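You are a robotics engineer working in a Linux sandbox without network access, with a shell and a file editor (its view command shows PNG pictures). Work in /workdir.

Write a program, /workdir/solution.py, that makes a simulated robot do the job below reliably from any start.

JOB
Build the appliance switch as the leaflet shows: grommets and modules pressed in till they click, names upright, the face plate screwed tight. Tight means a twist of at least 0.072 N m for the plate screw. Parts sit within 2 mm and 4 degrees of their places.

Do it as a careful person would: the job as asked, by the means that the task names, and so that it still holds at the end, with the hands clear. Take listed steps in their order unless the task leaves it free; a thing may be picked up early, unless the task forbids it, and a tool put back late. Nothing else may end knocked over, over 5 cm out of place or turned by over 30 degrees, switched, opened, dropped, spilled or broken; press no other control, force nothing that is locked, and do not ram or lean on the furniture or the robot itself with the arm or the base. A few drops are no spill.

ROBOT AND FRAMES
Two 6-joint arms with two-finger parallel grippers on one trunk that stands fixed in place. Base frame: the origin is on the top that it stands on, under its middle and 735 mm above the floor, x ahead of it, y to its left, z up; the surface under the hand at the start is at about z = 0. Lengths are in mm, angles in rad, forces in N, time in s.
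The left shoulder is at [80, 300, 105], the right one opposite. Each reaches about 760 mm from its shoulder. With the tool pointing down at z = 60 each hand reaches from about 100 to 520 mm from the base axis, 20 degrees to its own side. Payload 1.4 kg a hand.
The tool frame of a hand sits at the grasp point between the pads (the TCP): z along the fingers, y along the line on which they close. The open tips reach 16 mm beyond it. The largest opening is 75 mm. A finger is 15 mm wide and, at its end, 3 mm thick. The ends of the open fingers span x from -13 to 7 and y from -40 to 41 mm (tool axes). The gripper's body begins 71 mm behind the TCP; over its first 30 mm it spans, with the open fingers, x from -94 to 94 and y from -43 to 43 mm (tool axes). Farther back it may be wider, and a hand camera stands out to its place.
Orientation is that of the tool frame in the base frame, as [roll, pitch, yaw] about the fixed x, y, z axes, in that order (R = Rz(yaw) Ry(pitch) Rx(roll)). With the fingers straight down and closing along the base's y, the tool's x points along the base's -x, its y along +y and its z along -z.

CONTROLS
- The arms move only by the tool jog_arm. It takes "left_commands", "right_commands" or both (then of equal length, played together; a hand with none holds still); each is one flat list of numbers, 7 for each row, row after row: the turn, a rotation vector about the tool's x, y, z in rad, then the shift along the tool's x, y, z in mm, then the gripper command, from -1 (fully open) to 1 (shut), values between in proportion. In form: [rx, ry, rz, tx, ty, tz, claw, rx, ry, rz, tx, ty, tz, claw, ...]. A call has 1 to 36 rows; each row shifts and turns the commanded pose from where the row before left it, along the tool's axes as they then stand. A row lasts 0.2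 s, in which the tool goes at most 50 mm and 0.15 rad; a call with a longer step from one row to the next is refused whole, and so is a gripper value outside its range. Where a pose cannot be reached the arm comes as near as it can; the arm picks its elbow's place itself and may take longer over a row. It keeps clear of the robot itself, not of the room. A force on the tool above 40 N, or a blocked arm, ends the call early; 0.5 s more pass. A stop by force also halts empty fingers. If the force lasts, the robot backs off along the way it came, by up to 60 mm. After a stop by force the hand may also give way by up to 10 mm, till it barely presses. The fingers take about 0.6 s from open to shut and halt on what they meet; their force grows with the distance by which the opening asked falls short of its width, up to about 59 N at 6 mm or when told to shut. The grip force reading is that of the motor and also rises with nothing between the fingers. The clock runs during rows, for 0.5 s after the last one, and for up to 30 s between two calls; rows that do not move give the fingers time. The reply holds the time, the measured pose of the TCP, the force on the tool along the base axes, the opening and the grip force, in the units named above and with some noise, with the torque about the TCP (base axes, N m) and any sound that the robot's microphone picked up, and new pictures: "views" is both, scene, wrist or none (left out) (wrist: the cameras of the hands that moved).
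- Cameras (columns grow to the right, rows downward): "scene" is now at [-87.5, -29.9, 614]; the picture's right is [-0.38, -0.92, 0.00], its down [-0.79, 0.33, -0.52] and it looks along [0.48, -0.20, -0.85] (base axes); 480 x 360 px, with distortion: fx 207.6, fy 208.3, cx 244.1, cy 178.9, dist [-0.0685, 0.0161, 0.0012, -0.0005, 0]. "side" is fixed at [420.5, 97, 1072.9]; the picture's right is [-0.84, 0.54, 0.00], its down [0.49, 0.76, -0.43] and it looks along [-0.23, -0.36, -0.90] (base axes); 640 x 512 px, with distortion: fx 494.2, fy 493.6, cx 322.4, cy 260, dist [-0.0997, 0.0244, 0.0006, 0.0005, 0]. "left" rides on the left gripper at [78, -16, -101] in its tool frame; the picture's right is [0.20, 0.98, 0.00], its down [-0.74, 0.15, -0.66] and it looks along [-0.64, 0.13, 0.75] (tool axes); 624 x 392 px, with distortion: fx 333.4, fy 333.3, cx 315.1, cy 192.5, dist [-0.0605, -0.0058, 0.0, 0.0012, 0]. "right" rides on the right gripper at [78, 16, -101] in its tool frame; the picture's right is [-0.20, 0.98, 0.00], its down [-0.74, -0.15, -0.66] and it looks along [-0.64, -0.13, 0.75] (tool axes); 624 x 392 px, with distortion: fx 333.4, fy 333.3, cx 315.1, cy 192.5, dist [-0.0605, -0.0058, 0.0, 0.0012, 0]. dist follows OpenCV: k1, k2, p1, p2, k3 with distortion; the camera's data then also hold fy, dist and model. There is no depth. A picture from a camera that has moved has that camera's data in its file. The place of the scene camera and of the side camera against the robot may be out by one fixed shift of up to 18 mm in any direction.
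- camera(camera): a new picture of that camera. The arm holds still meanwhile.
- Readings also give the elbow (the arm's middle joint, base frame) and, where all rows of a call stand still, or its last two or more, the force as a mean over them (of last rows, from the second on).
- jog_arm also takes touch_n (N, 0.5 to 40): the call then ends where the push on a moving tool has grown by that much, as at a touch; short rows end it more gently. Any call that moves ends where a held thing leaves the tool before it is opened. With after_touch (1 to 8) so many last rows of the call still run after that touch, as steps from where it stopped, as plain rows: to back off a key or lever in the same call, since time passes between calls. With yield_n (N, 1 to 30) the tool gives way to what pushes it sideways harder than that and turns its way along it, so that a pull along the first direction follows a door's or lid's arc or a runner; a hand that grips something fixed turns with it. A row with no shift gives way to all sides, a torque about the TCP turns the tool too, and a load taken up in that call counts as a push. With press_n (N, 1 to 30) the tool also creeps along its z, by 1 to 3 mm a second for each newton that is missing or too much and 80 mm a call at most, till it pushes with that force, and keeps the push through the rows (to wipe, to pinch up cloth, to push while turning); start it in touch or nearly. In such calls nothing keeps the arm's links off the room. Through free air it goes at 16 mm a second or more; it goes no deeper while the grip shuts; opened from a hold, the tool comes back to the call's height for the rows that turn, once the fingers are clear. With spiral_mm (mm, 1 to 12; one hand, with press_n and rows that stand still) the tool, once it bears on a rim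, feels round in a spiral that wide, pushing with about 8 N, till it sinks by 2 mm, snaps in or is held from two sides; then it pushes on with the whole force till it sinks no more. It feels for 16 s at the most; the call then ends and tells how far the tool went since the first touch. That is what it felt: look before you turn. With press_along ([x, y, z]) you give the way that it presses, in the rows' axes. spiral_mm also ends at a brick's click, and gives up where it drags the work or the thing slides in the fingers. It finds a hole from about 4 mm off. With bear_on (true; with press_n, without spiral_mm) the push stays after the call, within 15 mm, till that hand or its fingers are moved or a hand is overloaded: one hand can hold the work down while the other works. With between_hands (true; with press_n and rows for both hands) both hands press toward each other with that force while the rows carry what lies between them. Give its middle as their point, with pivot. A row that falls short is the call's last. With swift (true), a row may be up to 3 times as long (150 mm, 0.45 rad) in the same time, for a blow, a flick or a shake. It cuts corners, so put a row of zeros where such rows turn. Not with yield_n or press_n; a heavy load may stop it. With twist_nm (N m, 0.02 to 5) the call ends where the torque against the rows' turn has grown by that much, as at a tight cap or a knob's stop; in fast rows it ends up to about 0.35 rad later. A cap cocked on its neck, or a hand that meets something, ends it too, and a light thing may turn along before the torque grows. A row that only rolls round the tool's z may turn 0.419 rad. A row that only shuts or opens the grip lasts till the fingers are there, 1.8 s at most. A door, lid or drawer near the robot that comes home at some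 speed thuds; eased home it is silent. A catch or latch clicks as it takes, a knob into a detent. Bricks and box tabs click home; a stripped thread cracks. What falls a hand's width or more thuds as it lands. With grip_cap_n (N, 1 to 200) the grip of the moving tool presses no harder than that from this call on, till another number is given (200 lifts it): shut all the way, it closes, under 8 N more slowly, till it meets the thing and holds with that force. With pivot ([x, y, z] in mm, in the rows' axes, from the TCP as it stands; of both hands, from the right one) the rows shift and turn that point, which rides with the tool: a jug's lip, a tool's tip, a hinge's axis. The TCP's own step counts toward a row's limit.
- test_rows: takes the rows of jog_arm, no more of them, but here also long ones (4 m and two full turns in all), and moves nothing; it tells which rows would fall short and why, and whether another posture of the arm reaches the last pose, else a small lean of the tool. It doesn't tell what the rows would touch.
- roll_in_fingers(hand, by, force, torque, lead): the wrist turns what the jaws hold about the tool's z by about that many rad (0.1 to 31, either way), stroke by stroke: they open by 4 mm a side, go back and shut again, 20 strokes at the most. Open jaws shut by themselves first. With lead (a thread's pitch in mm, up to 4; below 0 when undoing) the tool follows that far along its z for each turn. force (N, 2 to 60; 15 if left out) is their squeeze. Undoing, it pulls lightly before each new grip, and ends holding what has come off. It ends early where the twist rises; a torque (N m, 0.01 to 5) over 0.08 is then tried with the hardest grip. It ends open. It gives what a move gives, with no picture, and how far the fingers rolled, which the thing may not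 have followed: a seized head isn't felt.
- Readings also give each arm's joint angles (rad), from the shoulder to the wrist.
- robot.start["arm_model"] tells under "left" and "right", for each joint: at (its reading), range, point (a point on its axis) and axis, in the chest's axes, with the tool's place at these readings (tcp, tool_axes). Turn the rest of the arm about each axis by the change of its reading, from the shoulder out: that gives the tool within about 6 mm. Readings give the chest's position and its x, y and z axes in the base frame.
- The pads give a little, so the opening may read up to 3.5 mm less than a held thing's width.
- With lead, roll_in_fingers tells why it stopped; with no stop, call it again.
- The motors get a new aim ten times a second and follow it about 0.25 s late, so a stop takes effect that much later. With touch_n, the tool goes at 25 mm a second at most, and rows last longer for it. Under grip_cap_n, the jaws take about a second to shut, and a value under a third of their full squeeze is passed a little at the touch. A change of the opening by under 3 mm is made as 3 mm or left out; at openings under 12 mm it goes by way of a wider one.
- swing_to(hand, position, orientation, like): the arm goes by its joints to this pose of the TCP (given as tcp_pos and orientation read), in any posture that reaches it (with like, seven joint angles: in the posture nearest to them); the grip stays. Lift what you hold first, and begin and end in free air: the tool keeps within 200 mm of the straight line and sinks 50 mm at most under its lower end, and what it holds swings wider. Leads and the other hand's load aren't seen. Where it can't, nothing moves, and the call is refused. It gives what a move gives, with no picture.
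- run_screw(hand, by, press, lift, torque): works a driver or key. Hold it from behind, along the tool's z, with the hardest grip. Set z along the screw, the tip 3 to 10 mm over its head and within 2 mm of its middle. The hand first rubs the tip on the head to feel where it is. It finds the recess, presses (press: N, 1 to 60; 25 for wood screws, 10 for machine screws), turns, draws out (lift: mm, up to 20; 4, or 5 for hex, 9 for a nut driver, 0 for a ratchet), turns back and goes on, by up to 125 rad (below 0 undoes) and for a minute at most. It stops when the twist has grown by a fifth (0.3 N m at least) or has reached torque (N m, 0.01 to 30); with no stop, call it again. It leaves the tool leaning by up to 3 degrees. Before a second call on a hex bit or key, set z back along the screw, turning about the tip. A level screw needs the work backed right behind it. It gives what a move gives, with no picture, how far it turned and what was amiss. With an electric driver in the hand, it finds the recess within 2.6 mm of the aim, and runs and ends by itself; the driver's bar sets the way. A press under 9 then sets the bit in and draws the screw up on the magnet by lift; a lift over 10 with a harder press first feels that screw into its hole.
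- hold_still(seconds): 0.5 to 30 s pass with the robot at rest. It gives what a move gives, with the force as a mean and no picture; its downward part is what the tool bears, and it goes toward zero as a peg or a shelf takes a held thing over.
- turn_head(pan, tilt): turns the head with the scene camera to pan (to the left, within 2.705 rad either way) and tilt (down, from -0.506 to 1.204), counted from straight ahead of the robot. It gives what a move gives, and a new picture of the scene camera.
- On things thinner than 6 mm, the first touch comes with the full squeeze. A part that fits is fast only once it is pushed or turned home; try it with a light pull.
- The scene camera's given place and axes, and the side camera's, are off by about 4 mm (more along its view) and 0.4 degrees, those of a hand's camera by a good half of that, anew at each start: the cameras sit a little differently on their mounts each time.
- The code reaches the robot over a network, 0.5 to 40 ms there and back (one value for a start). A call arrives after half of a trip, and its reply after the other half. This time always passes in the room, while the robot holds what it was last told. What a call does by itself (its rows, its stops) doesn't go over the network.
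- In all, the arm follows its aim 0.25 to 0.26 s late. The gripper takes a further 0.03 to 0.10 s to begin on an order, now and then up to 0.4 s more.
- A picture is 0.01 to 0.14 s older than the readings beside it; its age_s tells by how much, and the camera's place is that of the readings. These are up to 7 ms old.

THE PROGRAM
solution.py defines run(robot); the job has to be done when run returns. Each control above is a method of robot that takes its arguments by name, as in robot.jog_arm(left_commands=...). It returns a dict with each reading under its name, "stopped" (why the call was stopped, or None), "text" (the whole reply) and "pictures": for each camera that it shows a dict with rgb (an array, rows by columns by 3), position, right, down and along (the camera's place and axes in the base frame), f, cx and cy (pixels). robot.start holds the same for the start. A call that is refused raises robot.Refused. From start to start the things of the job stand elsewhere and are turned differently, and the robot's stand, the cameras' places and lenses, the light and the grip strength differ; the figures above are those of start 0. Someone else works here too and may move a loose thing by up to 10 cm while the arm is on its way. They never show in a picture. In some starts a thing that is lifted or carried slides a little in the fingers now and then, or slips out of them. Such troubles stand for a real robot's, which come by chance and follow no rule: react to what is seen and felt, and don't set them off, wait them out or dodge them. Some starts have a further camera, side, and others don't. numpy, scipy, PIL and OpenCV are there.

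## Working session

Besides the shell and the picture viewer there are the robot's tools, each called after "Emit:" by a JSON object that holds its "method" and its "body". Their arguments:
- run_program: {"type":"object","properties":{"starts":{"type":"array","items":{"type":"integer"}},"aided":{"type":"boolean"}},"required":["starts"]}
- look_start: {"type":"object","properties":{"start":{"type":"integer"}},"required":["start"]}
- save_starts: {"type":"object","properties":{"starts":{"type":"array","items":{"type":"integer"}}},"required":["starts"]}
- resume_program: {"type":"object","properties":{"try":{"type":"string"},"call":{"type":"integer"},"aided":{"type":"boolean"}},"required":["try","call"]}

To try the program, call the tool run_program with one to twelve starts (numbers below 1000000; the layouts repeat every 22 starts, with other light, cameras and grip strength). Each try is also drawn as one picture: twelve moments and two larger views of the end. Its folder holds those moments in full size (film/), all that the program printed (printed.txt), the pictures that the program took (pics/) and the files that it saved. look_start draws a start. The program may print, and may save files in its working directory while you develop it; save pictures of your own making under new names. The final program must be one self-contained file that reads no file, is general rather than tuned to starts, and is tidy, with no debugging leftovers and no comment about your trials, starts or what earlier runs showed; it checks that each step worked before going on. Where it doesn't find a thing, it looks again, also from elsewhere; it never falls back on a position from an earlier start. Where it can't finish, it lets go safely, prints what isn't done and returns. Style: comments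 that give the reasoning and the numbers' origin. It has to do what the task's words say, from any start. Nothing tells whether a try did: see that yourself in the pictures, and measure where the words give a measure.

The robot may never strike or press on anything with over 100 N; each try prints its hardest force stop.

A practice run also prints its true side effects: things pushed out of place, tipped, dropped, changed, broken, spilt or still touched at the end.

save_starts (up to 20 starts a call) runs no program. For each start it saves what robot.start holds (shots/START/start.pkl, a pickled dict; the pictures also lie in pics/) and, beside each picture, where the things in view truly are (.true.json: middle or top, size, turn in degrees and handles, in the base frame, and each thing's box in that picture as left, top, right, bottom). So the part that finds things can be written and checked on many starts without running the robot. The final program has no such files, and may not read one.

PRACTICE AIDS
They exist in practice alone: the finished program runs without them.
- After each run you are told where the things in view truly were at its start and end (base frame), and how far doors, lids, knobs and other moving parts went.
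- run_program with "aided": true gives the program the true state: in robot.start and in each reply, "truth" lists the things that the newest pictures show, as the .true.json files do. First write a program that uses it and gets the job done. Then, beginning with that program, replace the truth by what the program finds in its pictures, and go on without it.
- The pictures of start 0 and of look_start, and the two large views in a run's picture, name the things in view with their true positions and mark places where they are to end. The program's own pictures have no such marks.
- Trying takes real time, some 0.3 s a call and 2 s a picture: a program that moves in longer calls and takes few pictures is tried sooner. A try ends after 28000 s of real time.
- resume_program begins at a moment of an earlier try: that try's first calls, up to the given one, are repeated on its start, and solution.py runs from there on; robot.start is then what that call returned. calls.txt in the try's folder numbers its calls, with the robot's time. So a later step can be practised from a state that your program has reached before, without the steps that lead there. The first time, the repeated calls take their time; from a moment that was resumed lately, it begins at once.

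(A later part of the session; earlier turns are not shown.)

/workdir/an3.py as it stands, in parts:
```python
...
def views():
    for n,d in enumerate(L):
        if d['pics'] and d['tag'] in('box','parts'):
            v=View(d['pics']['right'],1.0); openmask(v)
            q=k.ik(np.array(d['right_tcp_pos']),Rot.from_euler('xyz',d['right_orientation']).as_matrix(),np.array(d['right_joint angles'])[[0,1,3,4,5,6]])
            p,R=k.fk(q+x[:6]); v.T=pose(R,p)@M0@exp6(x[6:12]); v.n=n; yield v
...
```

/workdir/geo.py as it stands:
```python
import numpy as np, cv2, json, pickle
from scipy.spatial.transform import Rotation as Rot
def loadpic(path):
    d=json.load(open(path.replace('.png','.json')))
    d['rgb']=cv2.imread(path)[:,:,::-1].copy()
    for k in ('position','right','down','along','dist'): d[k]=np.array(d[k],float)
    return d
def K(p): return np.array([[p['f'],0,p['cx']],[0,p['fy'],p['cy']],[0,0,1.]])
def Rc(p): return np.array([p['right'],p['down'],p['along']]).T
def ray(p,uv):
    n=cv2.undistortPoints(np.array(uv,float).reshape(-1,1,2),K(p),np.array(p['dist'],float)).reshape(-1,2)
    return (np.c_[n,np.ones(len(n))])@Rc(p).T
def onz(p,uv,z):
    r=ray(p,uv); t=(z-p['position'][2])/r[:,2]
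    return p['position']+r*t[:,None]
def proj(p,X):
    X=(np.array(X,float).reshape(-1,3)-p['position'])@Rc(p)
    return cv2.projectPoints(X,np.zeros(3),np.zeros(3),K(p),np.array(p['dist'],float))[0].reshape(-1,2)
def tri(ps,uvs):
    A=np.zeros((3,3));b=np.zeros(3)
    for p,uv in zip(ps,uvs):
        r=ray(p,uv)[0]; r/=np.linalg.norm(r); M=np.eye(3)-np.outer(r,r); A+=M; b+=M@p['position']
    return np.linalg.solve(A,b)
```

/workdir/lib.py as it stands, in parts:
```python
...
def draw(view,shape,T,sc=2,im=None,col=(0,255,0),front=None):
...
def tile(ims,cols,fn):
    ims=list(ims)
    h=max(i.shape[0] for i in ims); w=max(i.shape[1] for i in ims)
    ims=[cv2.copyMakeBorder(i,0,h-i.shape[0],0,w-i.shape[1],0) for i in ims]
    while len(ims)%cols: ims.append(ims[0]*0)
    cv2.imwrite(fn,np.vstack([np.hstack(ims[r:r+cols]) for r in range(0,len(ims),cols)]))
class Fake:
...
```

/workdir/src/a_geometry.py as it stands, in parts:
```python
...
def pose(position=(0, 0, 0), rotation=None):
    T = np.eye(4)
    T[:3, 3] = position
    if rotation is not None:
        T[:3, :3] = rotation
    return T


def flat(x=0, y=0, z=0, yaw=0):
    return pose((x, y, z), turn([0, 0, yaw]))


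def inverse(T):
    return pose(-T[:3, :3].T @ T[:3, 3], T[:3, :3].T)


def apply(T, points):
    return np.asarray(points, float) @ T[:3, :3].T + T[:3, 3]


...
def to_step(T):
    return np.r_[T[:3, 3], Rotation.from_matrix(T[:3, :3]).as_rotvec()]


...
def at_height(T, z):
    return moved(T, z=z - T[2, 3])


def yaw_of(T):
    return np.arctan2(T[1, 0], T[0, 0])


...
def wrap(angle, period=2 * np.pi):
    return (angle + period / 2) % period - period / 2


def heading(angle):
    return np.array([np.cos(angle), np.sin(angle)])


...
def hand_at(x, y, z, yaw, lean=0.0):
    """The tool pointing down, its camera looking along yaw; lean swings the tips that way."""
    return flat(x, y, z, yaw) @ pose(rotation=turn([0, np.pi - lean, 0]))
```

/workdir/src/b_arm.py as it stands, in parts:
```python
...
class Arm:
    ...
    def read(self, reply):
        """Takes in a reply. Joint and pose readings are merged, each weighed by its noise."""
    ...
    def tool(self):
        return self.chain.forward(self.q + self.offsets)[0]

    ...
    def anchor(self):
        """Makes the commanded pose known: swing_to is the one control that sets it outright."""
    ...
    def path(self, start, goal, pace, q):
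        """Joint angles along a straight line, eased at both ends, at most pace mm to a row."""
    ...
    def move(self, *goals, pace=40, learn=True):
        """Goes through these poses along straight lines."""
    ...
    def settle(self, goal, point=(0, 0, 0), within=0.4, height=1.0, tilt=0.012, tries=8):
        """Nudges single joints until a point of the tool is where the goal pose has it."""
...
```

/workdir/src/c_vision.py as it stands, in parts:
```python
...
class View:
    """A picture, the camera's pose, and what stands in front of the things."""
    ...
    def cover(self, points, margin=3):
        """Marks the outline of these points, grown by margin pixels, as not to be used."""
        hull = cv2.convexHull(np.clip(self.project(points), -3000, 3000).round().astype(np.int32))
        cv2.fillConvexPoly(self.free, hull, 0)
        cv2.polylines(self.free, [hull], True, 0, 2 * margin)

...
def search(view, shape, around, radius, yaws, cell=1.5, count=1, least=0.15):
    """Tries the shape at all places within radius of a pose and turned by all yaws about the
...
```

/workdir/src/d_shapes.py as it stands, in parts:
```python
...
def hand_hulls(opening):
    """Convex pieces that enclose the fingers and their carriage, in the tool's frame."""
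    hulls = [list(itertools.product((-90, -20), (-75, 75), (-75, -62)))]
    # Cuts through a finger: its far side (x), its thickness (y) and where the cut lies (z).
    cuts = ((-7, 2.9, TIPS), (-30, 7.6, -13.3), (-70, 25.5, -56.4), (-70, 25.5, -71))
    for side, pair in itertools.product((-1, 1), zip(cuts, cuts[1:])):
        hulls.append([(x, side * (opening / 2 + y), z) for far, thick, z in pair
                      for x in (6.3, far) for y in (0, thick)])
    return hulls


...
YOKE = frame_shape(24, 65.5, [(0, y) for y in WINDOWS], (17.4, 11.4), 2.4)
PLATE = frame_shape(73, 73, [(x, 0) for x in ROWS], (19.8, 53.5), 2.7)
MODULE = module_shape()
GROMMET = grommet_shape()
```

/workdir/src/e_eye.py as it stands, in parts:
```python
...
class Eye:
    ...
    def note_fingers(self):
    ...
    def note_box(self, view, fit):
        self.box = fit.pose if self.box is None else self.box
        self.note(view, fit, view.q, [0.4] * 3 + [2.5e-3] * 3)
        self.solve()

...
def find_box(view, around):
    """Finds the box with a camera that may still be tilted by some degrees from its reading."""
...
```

View /workdir/v/a.png

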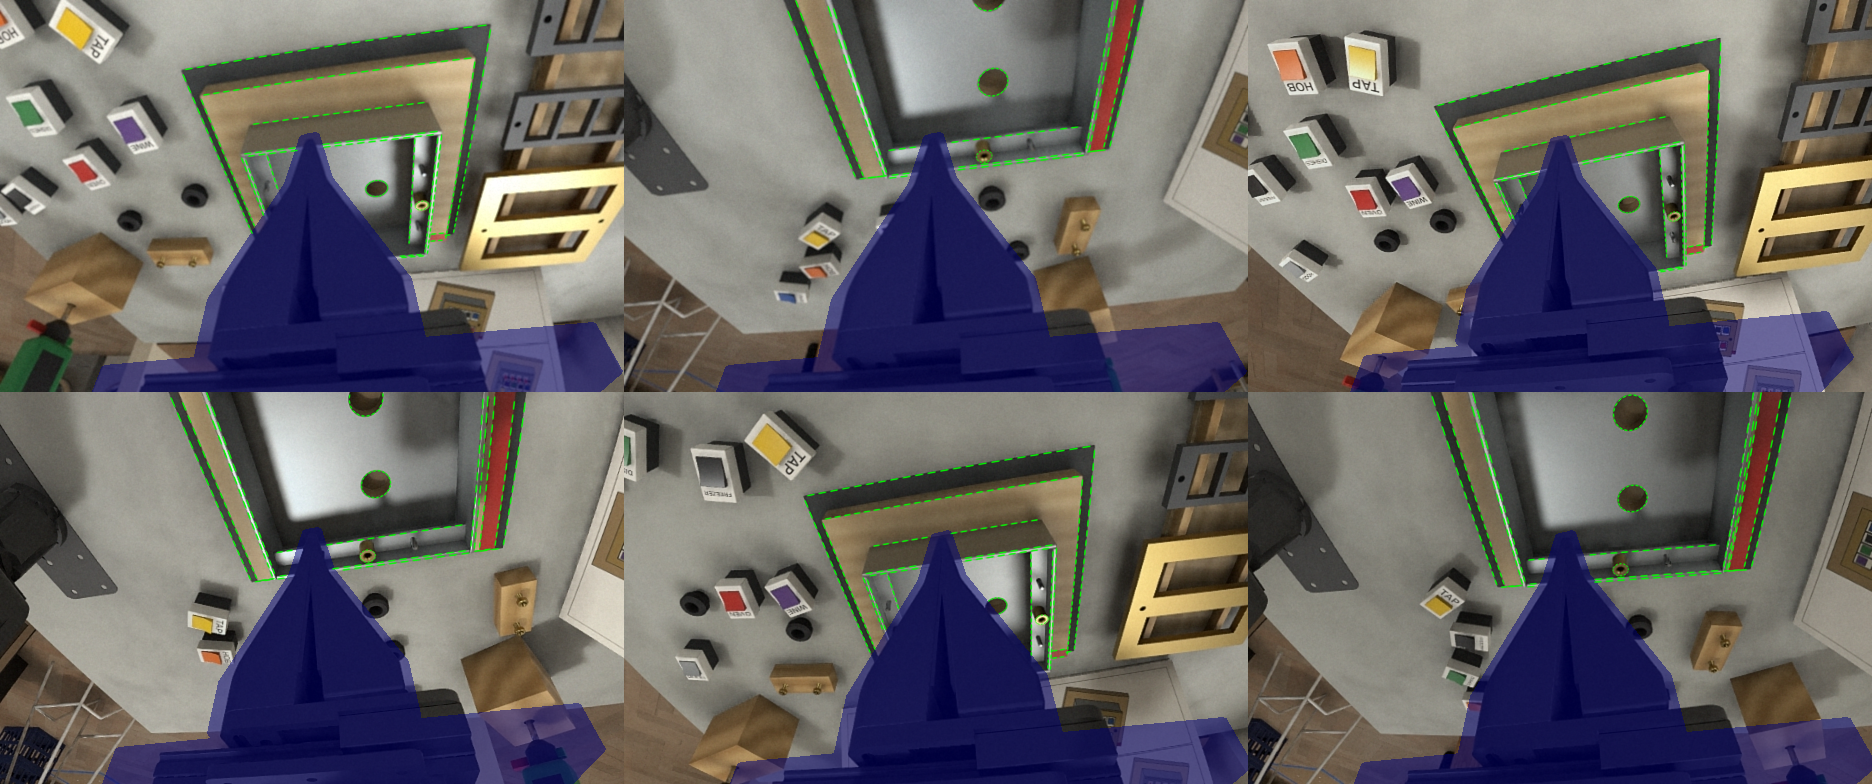

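```bash
cd /workdir; sed -i 's/itertools.product((-90, -20), (-75, 75), (-75, -62))/itertools.product((-90, -5), (-62, 62), (-75, -60))/' src/d_shapes.py; cat > t2.py <<'E'
from lib import *
for s in range(6):
    st=pickle.load(open(f'shots/{s}/start.pkl','rb')); r=Fake(st); arm=Arm(r,'right'); p=r.pic
    C=pose(p['position'],np.array([p['right'],p['down'],p['along']]).T); print('reported mount',to_step(inverse(MOUNT)@inverse(arm.tool)@C)*[1,1,1,1e3,1e3,1e3])
ims=[]
for s in (1,2,3,4):
    r=Fake(pickle.load(open(f'shots/{s}/start.pkl','rb'))); arm=Arm(r,'right'); eye=Eye(arm)
    arm.offsets,eye.mount,eye.box=pickle.load(open(f'runs/007_start{s}/cal.pkl','rb'))
    truth=json.load(open(f'shots/{s}/pics/000_scene.true.json'))['things']
    L=pickle.load(open(f'runs/007_start{s}/log.pkl','rb'))
    def look(k): arm.read(L[k]); r.pic=L[k]['pics']['right']; return eye.look()
    for name,shape,z,yaws,ks,cell,n in (('module',MODULE,0,np.arange(0,360,12),(0,2),2,10),('grommet',GROMMET,0,[0],(0,2),1.5,4),('yoke',YOKE,18,np.arange(0,180,4),(7,8),3,3),('plate',PLATE,18,np.arange(0,180,4),(7,),3,2)):
        for k in ks:
            v=look(k); c=apply(v.camera,[0,-30,250]); t=time.time()
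            F=search(v,shape,flat(c[0],c[1],z),200,np.radians(yaws),cell,n); t=time.time()-t
            im=draw(v,None,None,1); out=[]
            for sc,T in F:
                f=Fit(v,shape,T,[4,4,1.5,.015,.015,.15],(5,4,3,2)); tr=min((x for x in truth if name in x['name']),key=lambda x:np.linalg.norm(np.array(x['centre'][:2])-f.pose[:2,3]))
                e=f.pose[:3,3]-[*tr['centre'][:2],z]; ey=np.degrees(wrap(yaw_of(f.pose)-np.radians(tr['yaw']+90)))
                out.append(f"{sc:.2f}/{f.match:.2f}/{f.shown:.1f}"+(f"({e[0]:.0f},{e[1]:.0f},{e[2]:.0f},{ey:.0f})" if np.linalg.norm(e)<8 else 'X'))
                draw(v,shape,f.pose,1,im,(0,255,0) if f.match>.6 else (0,0,255))
            if s<3: print(s,name,k,f'{t:.1f}s',' '.join(out))
            if s==2: ims.append(im)
tile(ims[:6],3,'v/a.png')
E
python t2.py
```

```text
reported mount [ 0.22 -1.09  0.85  0.59 -3.69  2.08]
reported mount [ 0.02 -1.02  0.6   2.18 -1.45  5.14]
reported mount [ 0.4  -0.91  0.56  0.92 -2.62  1.84]
reported mount [ 0.05 -0.81  0.67  1.18 -2.27  3.15]
reported mount [-0.05 -0.88  1.02 -0.11 -3.21  2.03]
reported mount [ 0.31 -0.98  0.89  0.79 -2.36  4.01]
1 module 0 0.1s 0.79/0.93/1.0(1,-7,1,-1) 0.76/0.89/1.0X 0.75/0.95/1.0X 0.74/0.97/1.0X 0.71/0.95/1.0(-0,-7,1,-1) 0.66/0.89/1.0(3,-7,0,-1) 0.63/0.89/1.0X 0.61/0.82/1.0X 0.46/0.39/0.9X 0.45/0.31/0.9X
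1 module 2 0.1s 0.74/0.96/1.0(2,-7,0,-1) 0.72/0.93/1.0X 0.46/0.35/1.0X 0.45/0.53/1.0X 0.44/0.31/1.0X 0.42/0.30/1.0X 0.36/0.48/1.0X 0.32/0.16/1.0X 0.32/0.33/1.0X 0.31/0.12/0.9X
1 grommet 0 0.0s 0.53/0.32/1.0X 0.51/0.47/1.0X 0.50/0.45/1.0X 0.49/0.40/1.0X
1 grommet 2 0.0s 0.83/0.79/1.0X 0.83/0.79/1.0X 0.57/0.32/1.0X 0.46/0.43/1.0X
1 yoke 7 0.1s 0.52/1.00/1.0(3,-2,0,-1) 0.42/0.98/0.8(4,-2,-1,-0) 0.38/0.64/1.0X
1 yoke 8 0.1s 0.49/0.99/1.0(2,-2,-2,179) 0.38/0.69/1.0X 0.36/0.72/0.9X
1 plate 7 0.2s 0.30/0.39/1.0X 0.30/0.35/0.9X
2 module 0 0.1s 0.76/0.98/0.9X 0.75/0.98/1.0X 0.74/0.97/1.0X 0.72/0.98/1.0X 0.71/0.92/0.9X 0.71/0.93/1.0X 0.53/0.35/1.0X 0.52/0.97/1.0X 0.49/0.58/1.0X 0.45/0.56/1.0X
2 module 2 0.1s 0.77/0.96/1.0X 0.74/0.98/1.0X 0.69/1.00/1.0X 0.68/1.00/1.0X 0.66/0.82/1.0X 0.48/0.47/1.0X 0.46/0.22/1.0X 0.45/0.49/1.0X 0.45/0.27/1.0X 0.43/0.33/1.0X
2 grommet 0 0.0s 0.77/0.77/1.0X 0.75/0.73/1.0X 0.53/0.44/1.0X 0.51/0.40/1.0X
2 grommet 2 0.0s 0.85/0.85/1.0X 0.82/0.89/1.0X 0.58/0.40/1.0X 0.54/0.33/1.0X
2 yoke 7 0.1s 0.53/0.99/1.0X 0.52/0.97/1.0X 0.43/0.58/1.0X
2 yoke 8 0.1s 0.33/0.84/0.6X 0.27/0.63/0.8X 0.23/0.52/0.9X
2 plate 7 0.2s 0.32/0.36/1.0X 0.30/0.40/1.0X
```

View /workdir/v/a.png

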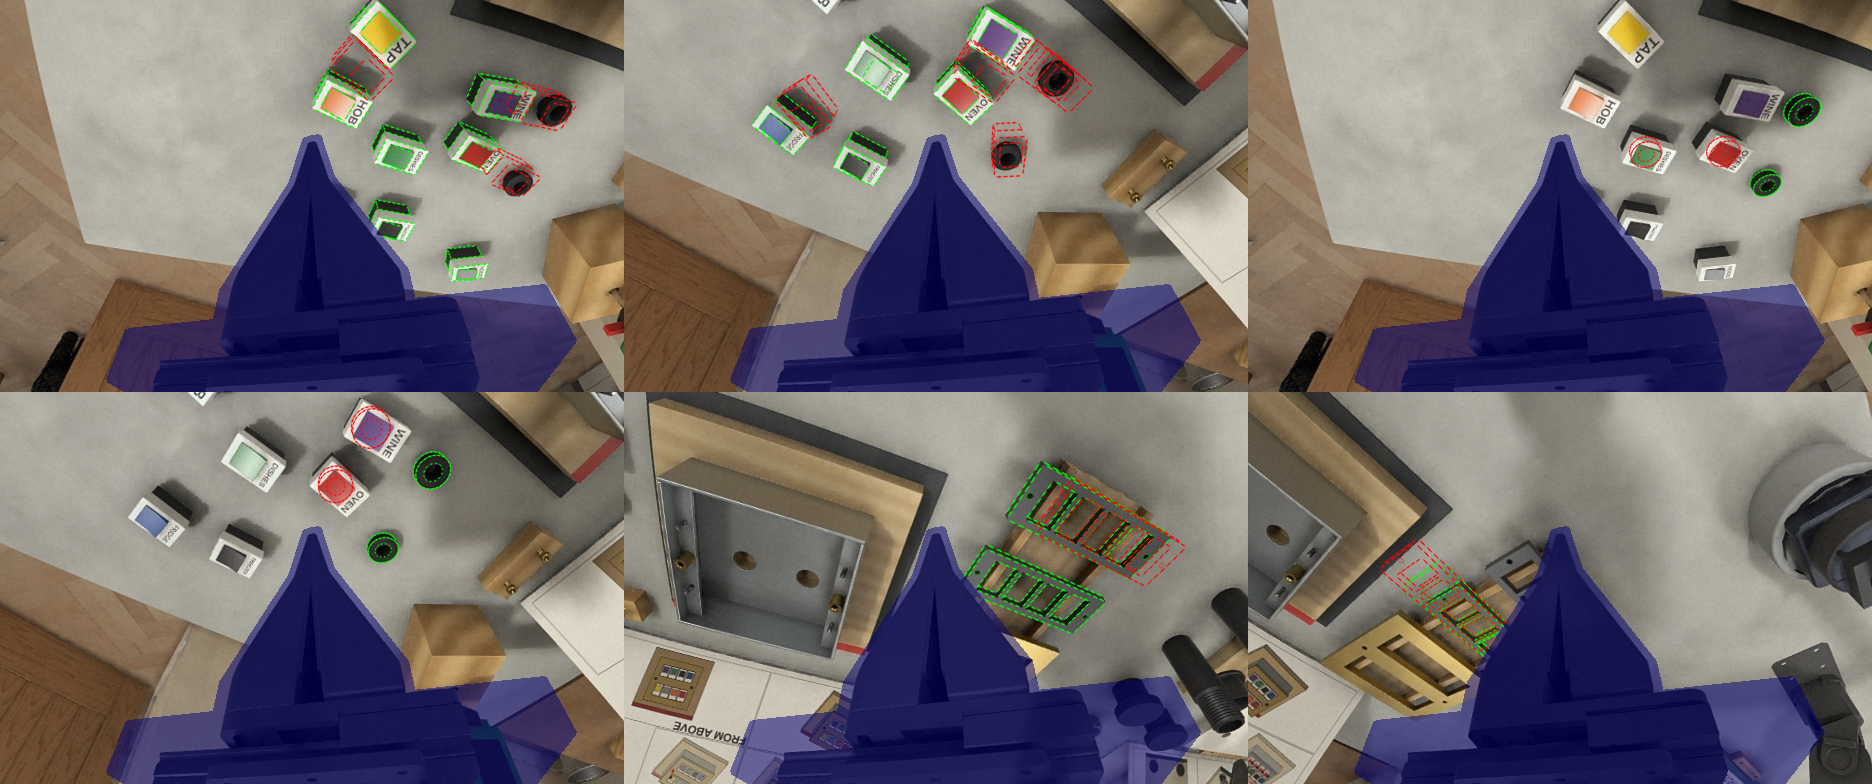

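```bash
cd /workdir; cat > dev.py <<'E'


# ---- development wrapper
import pickle,time,traceback,builtins
np.set_printoptions(suppress=True,precision=2,linewidth=200)
LOG=[];VIEWS=[]
class Rec:
    def __init__(s,r): s._r=r; s.start=r.start; s.Refused=r.Refused; s.n=0; s.npic={}
    def __getattr__(s,name):
        f=getattr(s._r,name)
        def call(**kw):
            s.n+=1; rep=f(**kw)
            for k in rep.get('pictures',{}): s.npic[k]=s.npic.get(k,0)+1
            LOG.append((name,kw,{k:v for k,v in rep.items() if k!='pictures'})); return rep
        return call
_look=Eye.look
def look(s,*a,**k):
    v=_look(s,*a,**k); v.n=len(VIEWS)
    VIEWS.append(dict(side=s.arm.side,call=s.arm.robot.n,k=s.arm.robot.npic[s.arm.side],camera=v.camera,tool=s.arm.tool,q=s.arm.q,opening=s.arm.opening,box=s.box)); return v
Eye.look=look
_send=Arm.send
def send(s,aims,**k):
    q0=s.q; a0=s.aim
    try: _send(s,aims,**k)
    finally: MOVES.append((s.robot.n,q0,a0,s.aim,s.q,s.sag.copy(),len(aims)))
MOVES=[]; Arm.send=send
def s6(d): return (np.asarray(d)*[1,1,1,1e3,1e3,1e3]).round(1)
def note(*a):
    t=next((r['time'] for n,k,r in LOG[::-1] if 'time' in r),0)
    NOTES.write(f'[{len(LOG)} v{len(VIEWS)-1} {t:.0f}s] '+' '.join(str(x) for x in a)+'\n'); NOTES.flush()
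_run=run
def run(robot):
    global NOTES
    NOTES=open('notes.txt','w')
    try: _run(Rec(robot))
    except Exception: print(traceback.format_exc()[-1500:])
    finally: pickle.dump(dict(log=LOG,views=VIEWS,moves=MOVES,start={k:v for k,v in robot.start.items() if k!='pictures'}),open('log.pkl','wb'))
E
cat >> lib.py <<'E'
import glob,os
from geo import loadpic
class Run:
    def __init__(s,d):
        s.d=d if '/' in d else sorted(glob.glob(f'/workdir/runs/{d}*'))[-1]; s.__dict__.update(pickle.load(open(s.d+'/log.pkl','rb')))
    def file(s,n):
        v=s.views[n]; fs=[f for f in sorted(glob.glob(f"{s.d}/pics/*_{v['side']}.png"),key=lambda f:int(os.path.basename(f).split('_')[0])) if not os.path.basename(f).startswith('000')]
        return fs[v['k']-1]
    def view(s,n):
        d=s.views[n]; v=View(loadpic(s.file(n)),d['camera']); v.q=d['q']; v.tool=d['tool']; v.opening=d['opening']; v.box=d['box']
        for h in hand_hulls(d['opening']): v.cover(apply(d['tool'],h))
        return v
E
cat > ex4.py <<'E'
def calibrate(arm,eye):
    f=eye.note_fingers(); arm.anchor(); arm.claw=1
    arm.move(at_height(arm.tool,140),hand_at(*(arm.axis+250*heading(-0.6)),145,-0.6),hand_at(*(arm.axis+[270,0]),150,0.0))
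    v=eye.look(); f=find_box(v,flat(*(arm.axis+[280,0]))); note('box',f.match,f.shown,s6(to_step(f.pose))); eye.note_box(v,f)
    for x,y,z,yaw,lean in [(-140,30,145,-.3,0),(-40,-40,140,-1.5,0),(40,0,125,-1.6,0),(60,0,190,0,.35),(0,40,140,1.5,0),(-70,60,125,1.2,0),(-100,-60,200,.2,.2),(0,-20,110,-1.57,0)]:
        G=eye.box@hand_at(x,y,z,yaw,lean); arm.move(G); e=gap(G,arm.tool)
        v=eye.look(); f=Fit(v,BOX,eye.box,[5]*3+[.03]*3,(12,8,6,4,3,2)); note(round(f.match,2),round(f.shown,2),s6(to_step(inverse(eye.box)@f.pose)),'move',s6(e)); eye.note_box(v,f)
    note('off',arm.offsets*1e3,'box',s6(to_step(eye.box)),'mount',s6(to_step(inverse(MOUNT)@eye.mount)),'rms',np.std(eye.misses))
def run(robot):
    arm=Arm(robot,'right'); eye=Eye(arm); calibrate(arm,eye)
    for x,y,z in [(32,-40,110),(32,-13,105),(-32,13,110),(-32,13,100),(0,0,120),(12,28,100)]:
        G=eye.box@hand_at(x,y,z,-1.57); arm.move(G); e=gap(G,arm.tool); n=robot.n; ok=arm.settle(G,(0,0,30)); 
        v=eye.look(); f=Fit(v,BOX,eye.box,[2]*3+[.01]*3); P=pose((x,y,56))
        note('move',s6(e),ok,robot.n-n-1,s6(gap(G@pose((0,0,30)),arm.tool@pose((0,0,30)))),'seen',round(f.match,2),s6(gap(f.pose@P,eye.box@P)),'sag',arm.sag*1e3)
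    truth=robot.start['truth']; truth=truth['things'] if isinstance(truth,dict) else truth
    for t in truth:
        nm=t['name']; c=t['centre']
        if c[1]>0 or 'screw' in nm: continue
        shape,z,yaw=(MODULE,0,-1.57) if 'module' in nm else (GROMMET,0,-1) if 'grom' in nm else (YOKE,18,1.57) if 'yoke' in nm else (PLATE,18,1.57)
        if np.hypot(c[0]-441,c[1]+627)<140: continue
        T=flat(c[0],c[1],z,np.radians(t['yaw']+90)); G=hand_at(c[0],c[1],85,yaw); arm.claw=-1; arm.move(at_height(arm.tool,110),at_height(G,110),G)
        v=eye.look(); F=search(v,shape,T,15,[0],1.5); f=Fit(v,shape,F[0][1],[4,4,3,.03,.03,.15]); note(nm,c,round(f.match,2),s6(gap(f.pose,T)))
    for c,yaws in (((181,-350),(-.9,)),((335,-464),(-.5,)),((274,-518),(-.9,))):
        for yaw in yaws:
            G=hand_at(*(c-25*heading(yaw)),62,yaw,.7); arm.move(at_height(arm.tool,120),at_height(G,120),G); eye.look()
    arm.move(at_height(arm.tool,120))
E
cat src/*.py ex4.py dev.py > solution.py
```

```text
(no output)
```

Emit:
{"method": "run_program", "body": {"starts": [0], "aided": true}}

```text
start 0: the program ran to its end; ended at 103 s after 80 calls; force stops 0; side effects: none; picture: runs/008_start0/film.png
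truly, at the start (base frame, mm): grid yoke middle [147.0, -56.0, 22.0], turned -100.0 degrees; grid yoke middle [224.0, -70.0, 22.0], turned -100.0 degrees; face plate middle [349.0, -92.0, 22.0], turned -100.0 degrees; cable grommet middle [335.0, -464.0, 8.0], turned -77.0 degrees; cable grommet middle [274.0, -518.0, 8.0], turned -63.0 degrees; oven switch module middle [326.0, -525.0, 17.0], turned -88.0 degrees; hob switch module middle [182.0, -574.0, 17.0], turned -104.0 degrees; hood switch module middle [322.0, -610.0, 17.0], turned -99.0 degrees; boiling tap switch module middle [181.0, -350.0, 17.0], turned -89.0 degrees; fridge switch module middle [234.0, -668.0, 17.0], turned -106.0 degrees; freezer switch module middle [253.0, -584.0, 17.0], turned -104.0 degrees; dishwasher switch module middle [178.0, -419.0, 17.0], turned -100.0 degrees; wine cooler switch module middle [255.0, -462.0, 17.0], turned -103.0 degrees; leg socket middle [356.0, 243.0, 28.0], turned -90.0 degrees; levelling foot middle [465.0, 243.0, 21.0], turned -90.0 degrees; socket block middle [310.0, 243.0, 9.0], turned -90.0 degrees
truly, at the end (base frame, mm): grid yoke middle [147.0, -56.0, 22.0], turned -100.0 degrees; grid yoke middle [224.0, -70.0, 22.0], turned -100.0 degrees; face plate middle [349.0, -92.0, 22.0], turned -100.0 degrees; cable grommet middle [380.0, -504.0, 8.0], turned -180.0 degrees; cable grommet middle [274.0, -518.0, 8.0], turned -63.0 degrees; oven switch module middle [326.0, -525.0, 17.0], turned -88.0 degrees; hob switch module middle [182.0, -574.0, 17.0], turned -104.0 degrees; hood switch module middle [322.0, -610.0, 17.0], turned -99.0 degrees; boiling tap switch module middle [181.0, -350.0, 17.0], turned -89.0 degrees; fridge switch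 module middle [234.0, -668.0, 17.0], turned -106.0 degrees; freezer switch module middle [253.0, -584.0, 17.0], turned -104.0 degrees; dishwasher switch module middle [178.0, -419.0, 17.0], turned -100.0 degrees; wine cooler switch module middle [255.0, -462.0, 17.0], turned -103.0 degrees; leg socket middle [356.0, 243.0, 28.0], turned -90.0 degrees; levelling foot middle [465.0, 243.0, 21.0], turned -90.0 degrees; socket block middle [310.0, 243.0, 9.0], turned -90.0 degrees
Traceback (most recent call last):
  File "solution.py", line 749, in run
    try: _run(Rec(robot))
         ~~~~^^^^^^^^^^^^
  File "solution.py", line 709, in run
    T=flat(c[0],c[1],z,np.radians(t['yaw']+90)); G=hand_at(c[0],c[1],85,yaw); arm.claw=-1; arm.move(at_height(arm.tool,110),at_height(G,110),G)
                                                                                           ~~~~~~~~^^^^^^^^^^^^^^^^^^^^^^^^^^^^^^^^^^^^^^^^^^^^
  File "solution.py", line 220, in move
    path += self.path(start, goal, pace, path[-1])
            ~~~~~~~~~^^^^^^^^^^^^^^^^^^^^^^^^^^^^^
  File "solution.py", line 212, in path
    raise Failed("a pose on the way is out of reach")
<run_path>.Failed: a pose on the way is out of reach
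```

```bash
cd /workdir; cat runs/008*/notes.txt; ls runs/008*/pics | grep png | tail -4
```

```text
[4 v0 5s] box 0.9442508710801394 0.7051597051597052 [ 353.8 -297.     0.5  -12.2    8.8  -36.5]
[6 v1 8s] 0.96 0.67 [-1.4 -4.9  1.5  1.7 -3.7 -5.3] move [-1.8 -1.3 -2.4 -5.3  6.2 -3. ]
[8 v2 12s] 0.93 0.48 [ 1.8 -2.3 -0.1 -6.3 -1.4 -5.3] move [ 1.2  1.8  1.3  5.9 -5.1 -1.5]
[10 v3 14s] 0.96 0.62 [ 0.3  0.7  0.9  6.9 -1.2 -0.5] move [ 2.5 -1.3 -1.  -2.1 -3.2 -0.3]
[12 v4 19s] 0.96 0.17 [ 1.1  0.   0.9 -1.1 -0.9  5.8] move [-0.8  0.8  2.7  3.6 -9.   6.9]
[14 v5 24s] 0.99 0.5 [ 0.1 -0.5  0.1  0.3  4.7  4.5] move [-0.6 -1.1  1.3 -3.4  0.7  0.3]
[16 v6 25s] 0.95 0.56 [ 0.2  0.8 -0.2  3.2  1.   1.9] move [ 0.3  2.2 -1.2  0.1 -3.6 -5.1]
[18 v7 29s] 0.96 0.8 [-0.2 -1.4 -0.3 -2.2  0.4 -3.6] move [-1.1 -0.8  0.1  6.1 -0.8 -3.7]
[20 v8 34s] 0.95 0.46 [-0.5  1.2 -0.2 -1.8  1.8  3.3] move [ 0.7  2.4 -0.5  4.4  1.  -0.8]
[20 v8 34s] off [  0.    -4.98   9.41 -10.15 -11.97 -46.29] box [ 355.8 -294.4    0.     0.     0.     6.4] mount [-1.8 -0.2 -0.4 -2.5 -1.2  4.1] rms 0.8962568251141365
[23 v9 36s] move [-1.   0.3  2.   6.1  7.   2.6] True 1 [-0.2 -0.  -0.8  2.9 -5.2  2.4] seen 0.74 [-1.1 -2.1 -1.8 -1.9  2.  -1.8] sag [ 0.73  0.89 -4.89  6.59 -3.3   4.17]
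[31 v10 43s] move [  0.3  -0.9   0.7  -4.9 -12.   -0.2] True 6 [ 0.4 -0.   0.2  5.3  1.8 -0.8] seen 0.98 [-0.2  0.1  0.6 -2.9 -0.1  0.8] sag [-0.24 -5.68  1.03 -1.24 -1.51  3.31]
[41 v11 51s] move [ 0.   1.5 -1.2 -1.2  2.9 -2.5] False 8 [-0.3 -0.  -0.3  0.7  4.7 -0.3] seen 0.96 [-0.6 -0.5 -0.1  2.8  3.2 -2.2] sag [ 3.45  1.18  3.01 -1.51  0.67  6.9 ]
[51 v12 60s] move [ 1.  -0.8  0.7 -0.2 -5.4 -1.4] False 8 [ 0.1 -0.2 -0.6 -0.4  8.1  0.2] seen 0.94 [-0.2 -0.4 -0.   3.9  1.5 -2.2] sag [ 2.9  -1.78  2.19 -2.66  0.5   6.86]
[55 v13 63s] move [ 0.3 -0.1  1.4 -0.7  5.8  1.7] True 2 [-0.3 -0.2 -0.1 -2.2 -5.5  1.2] seen 0.98 [-0.9 -0.4 -0.   2.1  2.9 -2.7] sag [ 3.7  -0.35 -2.99  4.2   0.03  6.81]
[62 v14 68s] move [ 0.6  0.1 -1.7 -1.8 -2.1  2.8] True 5 [ 0.3 -0.  -0.2  0.4  3.6 -0.6] seen 0.99 [-0.1 -0.1  0.3  0.7 -1.2  0.8] sag [ 3.94 -2.29 -2.67 -0.37  0.1   5.64]
[65 v15 78s] grid yoke [147.0, -56.0, 22.0] 0.92 [-1.7  0.7  2.6  7.   8.3  8. ]
[67 v16 80s] grid yoke [224.0, -70.0, 22.0] 0.94 [-0.7  0.6  1.9  4.6 11.1  4.2]
[69 v17 83s] face plate [349.0, -92.0, 22.0] 0.92 [-0.4  0.6  0.9 14.4  3.3  4.3]
[72 v18 92s] cable grommet [335.0, -464.0, 8.0] 0.48 [  4.6  -6.3  -2.7 -47.1 -21.9 -31.1]
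[74 v19 94s] cable grommet [274.0, -518.0, 8.0] 0.77 [  0.2  -3.   -2.4 -33.1 -21.  -99.9]
[76 v20 97s] oven switch module [326.0, -525.0, 17.0] 0.98 [  1.8  -1.2  -0.8 -14.6  -5.3   6.9]
[78 v21 100s] hob switch module [182.0, -574.0, 17.0] 0.92 [ -1.   -2.6   1.2 -19.6   5.2   6.9]
[80 v22 103s] boiling tap switch module [181.0, -350.0, 17.0] 0.96 [ 0.7 -0.9 -0.3 -8.5 -6.6 19.9]
088_right.png
091_right.png
093_right.png
096_right.png
```

```bash
cd /workdir; python - <<'E'
from lib import *
R=Run('008')
for n,q0,a0,a1,q1,sag,k in R.moves:
    if 21<=n<=62: print(n,k,' '.join((f"[{(a0[j]-q0[j])*1e3:3.0f} {(a1[j]-a0[j])*1e3:+4.0f}>{(q1[j]-q0[j])*1e3:+5.1f}]" if abs(a1[j]-a0[j])>1e-6 else f" {(a0[j]-q0[j])*1e3:3.0f}      {(q1[j]-q0[j])*1e3:+5.1f} ") if k==2 else f"   lag {(a1[j]-q1[j])*1e3:4.0f} {'+' if q1[j]>q0[j] else '-'}   " for j in range(6)))
print([ (r['right_joint angles'],r['right_tcp_pos'],r['right_orientation']) for n,k,r in R.log[30:31] if 'right_tcp_pos' in r], R.log[30][2].keys())
E
```

```text
21 3    lag   -4 -       lag   13 +       lag  -20 -       lag   23 +       lag  -12 +       lag   -2 -   
22 2   -4       +0.5  [ 13   +4> +8.6] [-20  -12>-21.5] [ 23  +17>+25.5] [-12   -1> -0.3] [ -2   -3> +0.3]
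24 3    lag    3 +       lag  -17 -       lag   11 +       lag  -12 -       lag   -7 -       lag    6 +   
25 2    3       -0.6  [-17  -10> -6.7] [ 11   +9> +4.5] [-12  -11> -4.9] [ -7  +13> +1.4]    6       -0.2 
26 2    3       -1.3   -21       -6.7    15      +10.1  [-18   -2> -9.9] [  5   +3> +0.4]    7       -0.0 
27 2    5       +1.5  [-14   -1> +0.9]    5       -0.6  [-10   -2> +1.0]    7       -0.2     7       -0.1 
28 2    3       -0.2  [-16   -2> -1.2]    6       +0.3  [-13   -2> -1.3] [  7   +3> +0.0]    7       +0.2 
29 2    3       +0.0  [-17   -1> +0.2]    6       +0.1  [-14   -1> -0.1] [ 10   +2> +0.0]    7       +0.0 
30 2    3       +2.2  [-18   -1> -0.7]    6       -0.4  [-15   -1> +0.4] [ 12   +2> +6.4]    7       +1.2 
32 4    lag   10 +       lag  -11 -       lag   11 +       lag    4 -       lag   -2 -       lag   16 +   
33 2 [ 10   +6> +6.9] [-11  +18> +0.5]   11       +2.7  [  4   +1> +2.1]   -2       +0.0  [ 16   +8>+14.0]
34 2    8       +3.0  [  6   +1> +1.7]    8       +3.4  [  2  -16> -5.3] [ -2   +9> -0.1] [ 10  -10> -0.9]
35 2    5       +1.2  [  6  -19> -2.1]    5       +1.2  [ -8   -2> -1.6] [  6   +6> +5.1]    1       -0.2 
36 2    4       +0.1  [-12   -4>-15.7]    4       +4.4  [ -8   -1> -3.9] [  7   +2> +0.5]    1       +0.1 
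37 2    4       -0.3  [  0  +16> +1.7] [ -1   -5> -0.1]   -6       +0.0  [  9   +2> +1.0]    1       -0.1 
38 2    4       +0.1  [ 14   +8>+10.7] [ -6   -2> -0.4]   -6       +0.0    10       -0.2     1       +0.1 
39 2    4       +1.6  [ 12  -19> -0.6] [ -7   -1> -6.0]   -6       +0.6  [ 10   +1> +4.2]    1       -2.2 
40 2 [  3   -8> -5.6] [ -7  +17> +1.7]   -2       -0.1  [ -6  +15> +3.0] [  6  -20> -8.7] [  3   -2> -1.6]
42 2 [  0   -0> +2.6] [  8   +8> +8.9] [ -2  +46>+35.5] [  6  -51>-34.2] [ -5   -0> +0.0] [  3   -0> +1.5]
43 2 [ -3   -3> -3.7] [  7  -16> -1.6]    9       +0.4  [-11   -4> -2.1]   -5       -0.2  [  1   -1> +0.2]
44 2   -2       +1.8  [ -8   -2> +0.1]    8       +0.2  [-13   -2> +0.0] [ -5   -1> +0.2] [ -0   -2> -0.1]
45 2 [ -4   -1> -0.4] [ -9   -2> -1.7]    8       +1.0  [-15   -2> -5.1]   -6       +0.1  [ -2   -1> -0.1]
46 2   -4       -0.5  [ -9   -3> -0.1] [  7   +2> -0.2]  -12       -0.0    -6       +0.1  [ -4   -1> -1.7]
47 2   -3       +0.0  [-12   -3> +0.0] [  9   +2> +0.0]  -12       +0.0    -6       +0.0    -3       +0.0 
48 2   -3       -0.9  [-15   -3> +0.0] [ 11   +2> +0.1]  -12       +0.0    -6       -0.5    -3       -0.2 
49 2   -3       +0.9  [-18   -3> -1.8] [ 13   +2> +0.3]  -12       -0.0  [ -6   -1> +0.5]   -3       +0.1 
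50 2   -3       -0.3  [-19   -1> -5.2] [ 15   +2> +3.1]  -12       -0.7    -7       -1.6    -3       +0.0 
52 3    lag    0 -       lag   12 +       lag  -18 -       lag   16 +       lag   -1 -       lag    3 -   
53 2    0       +0.3  [ 12   +7>+11.8] [-18  -12>-18.7] [ 16  +12>+12.4]   -1       +0.1  [  3   -2> -0.0]
54 2    0       +0.3     7       +1.5   -11       -1.5  [ 15   +5> +6.0]   -1       -0.1  [  1   -2> +0.1]
56 3    lag    8 +       lag    9 +       lag    9 +       lag  -12 -       lag    3 -       lag    8 +   
57 2    8       +2.0  [  9   +6>+10.5]    9       +0.3  [-12   -4> -3.2]    3       +0.2  [  8   -8> -1.8]
58 2    6       +1.6  [  4  -17> -1.5]    9       +1.5  [-12   -1> -3.9] [  3   +4> +1.8]    2       -0.1 
59 2    5       -1.3  [-12   -7> +0.3] [  7   +2> -1.0]   -9       +0.7  [  5   +3> -0.1] [  2   +9> +0.0]
60 2    6       +1.0  [-19   -6>-12.8] [ 10   +2> +8.6]  -10       -5.4  [  9   +1> +0.3] [ 11   +1> +1.9]
61 2    5       -1.6   -12       +0.3     3       -0.1  [ -5   -2> -0.3] [ 10   +3> -0.2]   10       -1.9 
[] dict_keys(['stopped', 'text', 'taken', 'truth'])
```

```bash
cd /workdir; cat > ex5.py <<'E'
def run(robot):
    arm=Arm(robot,'right'); arm.anchor(); arm.claw=1
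    arm.move(at_height(arm.tool,130),hand_at(340,-300,115,-1.57))
    rng=np.random.default_rng(0); B=FRICTION; out={}
    def dith(q,amps,rep):
        return [q+a*B*(-1)**i for i,a in enumerate(amps) for _ in range(rep)]+[q]
    W=np.array([1,1,-1,1,1,1.])
    methods={'plain':lambda q:[q],
      'runup':lambda q:[q-W*(2*B+.012)*s for s in (1,1,.75,.5,.3,.15,0,0)],
      'slowup':lambda q:[q-W*(2*B+.012)*s for s in (1,1,.7,.5,.4,.3,.2,.1,0,0,0)],
      'dith1':lambda q:dith(q,np.linspace(3.5,.8,12),1),
      'dith2':lambda q:dith(q,np.linspace(2.4,.8,8),2)}
    for name,m in methods.items():
        L=[]
        for i in range(8):
            G=hand_at(*(np.array([350,-300,110])+rng.uniform(-1,1,3)*[12,12,8]),-1.57+rng.uniform(-.03,.03)); P=arm.path(arm.tool,G,20,arm.q); q=P[-1]
            arm.send(P+m(q)); l=[arm.aim-arm.q]
            for k in range(2 if name=='plain' else 1): arm.send([q]); l.append(arm.aim-arm.q)
            L.append(l)
        L=np.array(L)*1e3; out[name]=L
        note(name,'mean',L[:,0].mean(0).round(1),'sd',L[:,0].std(0).round(1),'| later mean',L[:,-1].mean(0).round(1),'sd',L[:,-1].std(0).round(1),'creep',abs(L[:,-1]-L[:,0]).mean(0).round(1))
    for i in range(5):
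        arm.send([q]); r=arm.reply; note(r['right_joint angles'],r['right_tcp_pos'],r['right_orientation'],(arm.q*1e3).round(1))
    pickle.dump(out,open('out.pkl','wb'))
E
cat src/*.py ex5.py dev.py > solution.py
```

```text
(no output)
```

Emit:
{"method": "run_program", "body": {"starts": [2]}}

```text
start 2: the program ran to its end; ended at 86 s after 59 calls; force stops 0; side effects: none; picture: runs/009_start2/film.png
truly, at the start (base frame, mm): grid yoke middle [231.0, -61.0, 22.0], turned -95.0 degrees; grid yoke middle [309.0, -68.0, 22.0], turned -95.0 degrees; face plate middle [435.0, -80.0, 22.0], turned -95.0 degrees; cable grommet middle [355.0, -454.0, 8.0], turned -118.0 degrees; cable grommet middle [367.0, -529.0, 8.0], turned -89.0 degrees; oven switch module middle [299.0, -499.0, 17.0], turned -99.0 degrees; hob switch module middle [178.0, -482.0, 17.0], turned -104.0 degrees; hood switch module middle [368.0, -639.0, 17.0], turned -69.0 degrees; boiling tap switch module middle [192.0, -431.0, 17.0], turned -118.0 degrees; fridge switch module middle [193.0, -596.0, 17.0], turned -104.0 degrees; freezer switch module middle [259.0, -594.0, 17.0], turned -90.0 degrees; dishwasher switch module middle [237.0, -515.0, 17.0], turned -95.0 degrees; wine cooler switch module middle [297.0, -453.0, 17.0], turned -85.0 degrees; leg socket middle [356.0, 243.0, 28.0], turned -90.0 degrees; levelling foot middle [465.0, 243.0, 21.0], turned -90.0 degrees; socket block middle [310.0, 243.0, 9.0], turned -90.0 degrees
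truly, at the end (base frame, mm): grid yoke middle [231.0, -61.0, 22.0], turned -95.0 degrees; grid yoke middle [309.0, -68.0, 22.0], turned -95.0 degrees; face plate middle [435.0, -80.0, 22.0], turned -95.0 degrees; cable grommet middle [355.0, -454.0, 8.0], turned -118.0 degrees; cable grommet middle [367.0, -529.0, 8.0], turned -89.0 degrees; oven switch module middle [299.0, -499.0, 17.0], turned -99.0 degrees; hob switch module middle [178.0, -482.0, 17.0], turned -104.0 degrees; hood switch module middle [368.0, -639.0, 17.0], turned -69.0 degrees; boiling tap switch module middle [192.0, -431.0, 17.0], turned -118.0 degrees; fridge switch module middle [193.0, -596.0, 17.0], turned -104.0 degrees; freezer switch module middle [259.0, -594.0, 17.0], turned -90.0 degrees; dishwasher switch module middle [237.0, -515.0, 17.0], turned -95.0 degrees; wine cooler switch module middle [297.0, -453.0, 17.0], turned -85.0 degrees; plate screw middle [483.0, -452.0, 21.0], turned -83.0 degrees; plate screw middle [488.0, -492.0, 21.0], turned -83.0 degrees; switch back box middle [355.0, -295.0, 31.0], turned -90.0 degrees
Traceback (most recent call last):
  File "solution.py", line 747, in run
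    try: _run(Rec(robot))
         ~~~~^^^^^^^^^^^^
  File "solution.py", line 705, in run
    arm.send(P+m(q)); l=[arm.aim-arm.q]
    ~~~~~~~~^^^^^^^^
  File "solution.py", line 736, in send
    try: _send(s,aims,**k)
         ~~~~~^^^^^^^^^^^^
  File "solution.py", line 188, in send
    self.read(self.robot.jog_arm(**rows, **options))
              ~~~~~~~~~~~~~~~~~~^^^^^^^^^^^^^^^^^^^
  File "solution.py", line 724, in call
    s.n+=1; rep=f(**kw)
                ~^^^^^^
Refused: row 4 steps farther than a row can; nothing moved
```

```bash
cd /workdir; cat runs/009*/notes.txt; python -c "
import pickle,glob,numpy as np
o=pickle.load(open(glob.glob('runs/009*/out.pkl')[0],'rb'))
print(o['plain'].round(0).reshape(8,-1).astype(int))"
```

```text
[26 v-1 27s] plain mean [ 0.3  0.3  2.7 -0.8  3.2  2.8] sd [3.7 9.  8.6 8.8 1.3 5.9] | later mean [ 0.   0.2  2.6 -0.7  3.2  2.8] sd [3.6 8.9 8.1 9.  1.2 5.9] creep [0.3 0.2 0.5 0.3 0.1 0.1]
[42 v-1 54s] runup mean [  5.9   8.8 -10.1   8.    8.5   9.6] sd [1.7 2.9 3.8 3.5 2.  2.8] | later mean [ 5.8  8.8 -9.9  8.   8.5  9. ] sd [1.7 2.8 3.8 3.5 2.  3.3] creep [0.1 0.1 0.2 0.2 0.  0.7]
[58 v-1 86s] slowup mean [  6.1  10.5 -13.8  13.    6.7  10. ] sd [1.8 2.5 2.8 2.9 1.6 2.6] | later mean [  6.   10.5 -13.8  13.    6.8  10. ] sd [1.8 2.5 2.8 2.8 1.6 2.6] creep [0.  0.1 0.1 0.1 0.  0. ]Traceback (most recent call last):
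  File "<string>", line 3, in <module>
    o=pickle.load(open(glob.glob('runs/009*/out.pkl')[0],'rb'))
                       ~~~~~~~~~~~~~~~~~~~~~~~~~~~~~~^^^
IndexError: list index out of range
```

```bash
cd /workdir; python - <<'E'
s=open('ex5.py').read()
a=s.index("    methods={"); b=s.index("    for name,m in")
s=s[:a]+"""    B=np.array([5,10,-11,11,7,7])*1e-3
    methods={'dith1':lambda q:dith(q,np.linspace(3.,.8,12),1),
      'dith2':lambda q:dith(q,np.linspace(2.2,.8,8),2),
      'dith1b':lambda q:dith(q,np.linspace(2.6,1.2,24),1),
      'dith2b':lambda q:dith(q,np.linspace(1.8,1.0,14),2)}
"""+s[b:]
s=s.replace("for k in range(2 if name=='plain' else 1): arm.send([q]); l.append(arm.aim-arm.q)","pass")
open('ex5.py','w').write(s)
E
cat src/*.py ex5.py dev.py > solution.py
```

```text
(no output)
```

Emit:
{"method": "run_program", "body": {"starts": [2]}}

```text
start 2: the program ran to its end; ended at 177 s after 39 calls; force stops 0; side effects: none; picture: runs/010_start2/film.png
truly, at the start (base frame, mm): grid yoke middle [231.0, -61.0, 22.0], turned -95.0 degrees; grid yoke middle [309.0, -68.0, 22.0], turned -95.0 degrees; face plate middle [435.0, -80.0, 22.0], turned -95.0 degrees; cable grommet middle [355.0, -454.0, 8.0], turned -118.0 degrees; cable grommet middle [367.0, -529.0, 8.0], turned -89.0 degrees; oven switch module middle [299.0, -499.0, 17.0], turned -99.0 degrees; hob switch module middle [178.0, -482.0, 17.0], turned -104.0 degrees; hood switch module middle [368.0, -639.0, 17.0], turned -69.0 degrees; boiling tap switch module middle [192.0, -431.0, 17.0], turned -118.0 degrees; fridge switch module middle [193.0, -596.0, 17.0], turned -104.0 degrees; freezer switch module middle [259.0, -594.0, 17.0], turned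 -90.0 degrees; dishwasher switch module middle [237.0, -515.0, 17.0], turned -95.0 degrees; wine cooler switch module middle [297.0, -453.0, 17.0], turned -85.0 degrees; leg socket middle [356.0, 243.0, 28.0], turned -90.0 degrees; levelling foot middle [465.0, 243.0, 21.0], turned -90.0 degrees; socket block middle [310.0, 243.0, 9.0], turned -90.0 degrees
truly, at the end (base frame, mm): grid yoke middle [231.0, -61.0, 22.0], turned -95.0 degrees; grid yoke middle [309.0, -68.0, 22.0], turned -95.0 degrees; face plate middle [435.0, -80.0, 22.0], turned -95.0 degrees; cable grommet middle [355.0, -454.0, 8.0], turned -118.0 degrees; cable grommet middle [367.0, -529.0, 8.0], turned -89.0 degrees; oven switch module middle [299.0, -499.0, 17.0], turned -99.0 degrees; hob switch module middle [178.0, -482.0, 17.0], turned -104.0 degrees; hood switch module middle [368.0, -639.0, 17.0], turned -69.0 degrees; boiling tap switch module middle [192.0, -431.0, 17.0], turned -118.0 degrees; fridge switch module middle [193.0, -596.0, 17.0], turned -104.0 degrees; freezer switch module middle [259.0, -594.0, 17.0], turned -90.0 degrees; dishwasher switch module middle [237.0, -515.0, 17.0], turned -95.0 degrees; wine cooler switch module middle [297.0, -453.0, 17.0], turned -85.0 degrees; plate screw middle [483.0, -452.0, 21.0], turned -83.0 degrees; plate screw middle [488.0, -492.0, 21.0], turned -83.0 degrees; switch back box middle [355.0, -295.0, 31.0], turned -90.0 degrees
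```

```bash
cd /workdir; cut -d'|' -f1 runs/010*/notes.txt
```

```text
[10 v-1 35s] dith1 mean [ 1.4 -0.7 -2.7  1.4 -0.3  3.3] sd [1.5 1.2 1.7 2.  1.5 2.4] 
[18 v-1 71s] dith2 mean [ 3.8 -0.1 -4.2  2.  -0.   6.3] sd [1.5 1.7 2.  2.4 1.5 2.2] 
[26 v-1 119s] dith1b mean [ 3.  -1.4 -3.9  2.3  1.   8.5] sd [1.2 2.3 2.2 1.4 1.4 2.2] 
[34 v-1 174s] dith2b mean [ 1.9 -1.8 -3.6  2.6  1.7 10.3] sd [1.2 1.7 2.3 1.7 1.5 1. ] 
[35 v-1 174s] [-0.178, 0.065, 0.0, 1.799, 1.283, 1.569, 1.401] [343.5, -306.7, 115.0] [-3.136, -0.002, 1.562] [-177.9   64.6 1799.  1283.4 1569.  1401.1]
[36 v-1 175s] [-0.178, 0.065, 0.0, 1.799, 1.283, 1.569, 1.401] [343.6, -306.7, 115.1] [-3.136, -0.002, 1.562] [-177.9   64.5 1798.7 1283.4 1568.9 1401.1]
[37 v-1 176s] [-0.178, 0.065, 0.0, 1.799, 1.283, 1.569, 1.401] [343.6, -306.7, 115.1] [-3.136, -0.002, 1.562] [-177.9   64.5 1798.7 1283.4 1568.9 1401.1]
[38 v-1 176s] [-0.178, 0.065, 0.0, 1.799, 1.283, 1.569, 1.401] [343.6, -306.7, 115.1] [-3.136, -0.002, 1.562] [-177.9   64.5 1798.7 1283.4 1568.9 1401.1]
[39 v-1 177s] [-0.178, 0.065, 0.0, 1.799, 1.283, 1.569, 1.401] [343.6, -306.7, 115.1] [-3.136, -0.002, 1.562] [-177.9   64.5 1798.7 1283.4 1568.9 1401.1]
```

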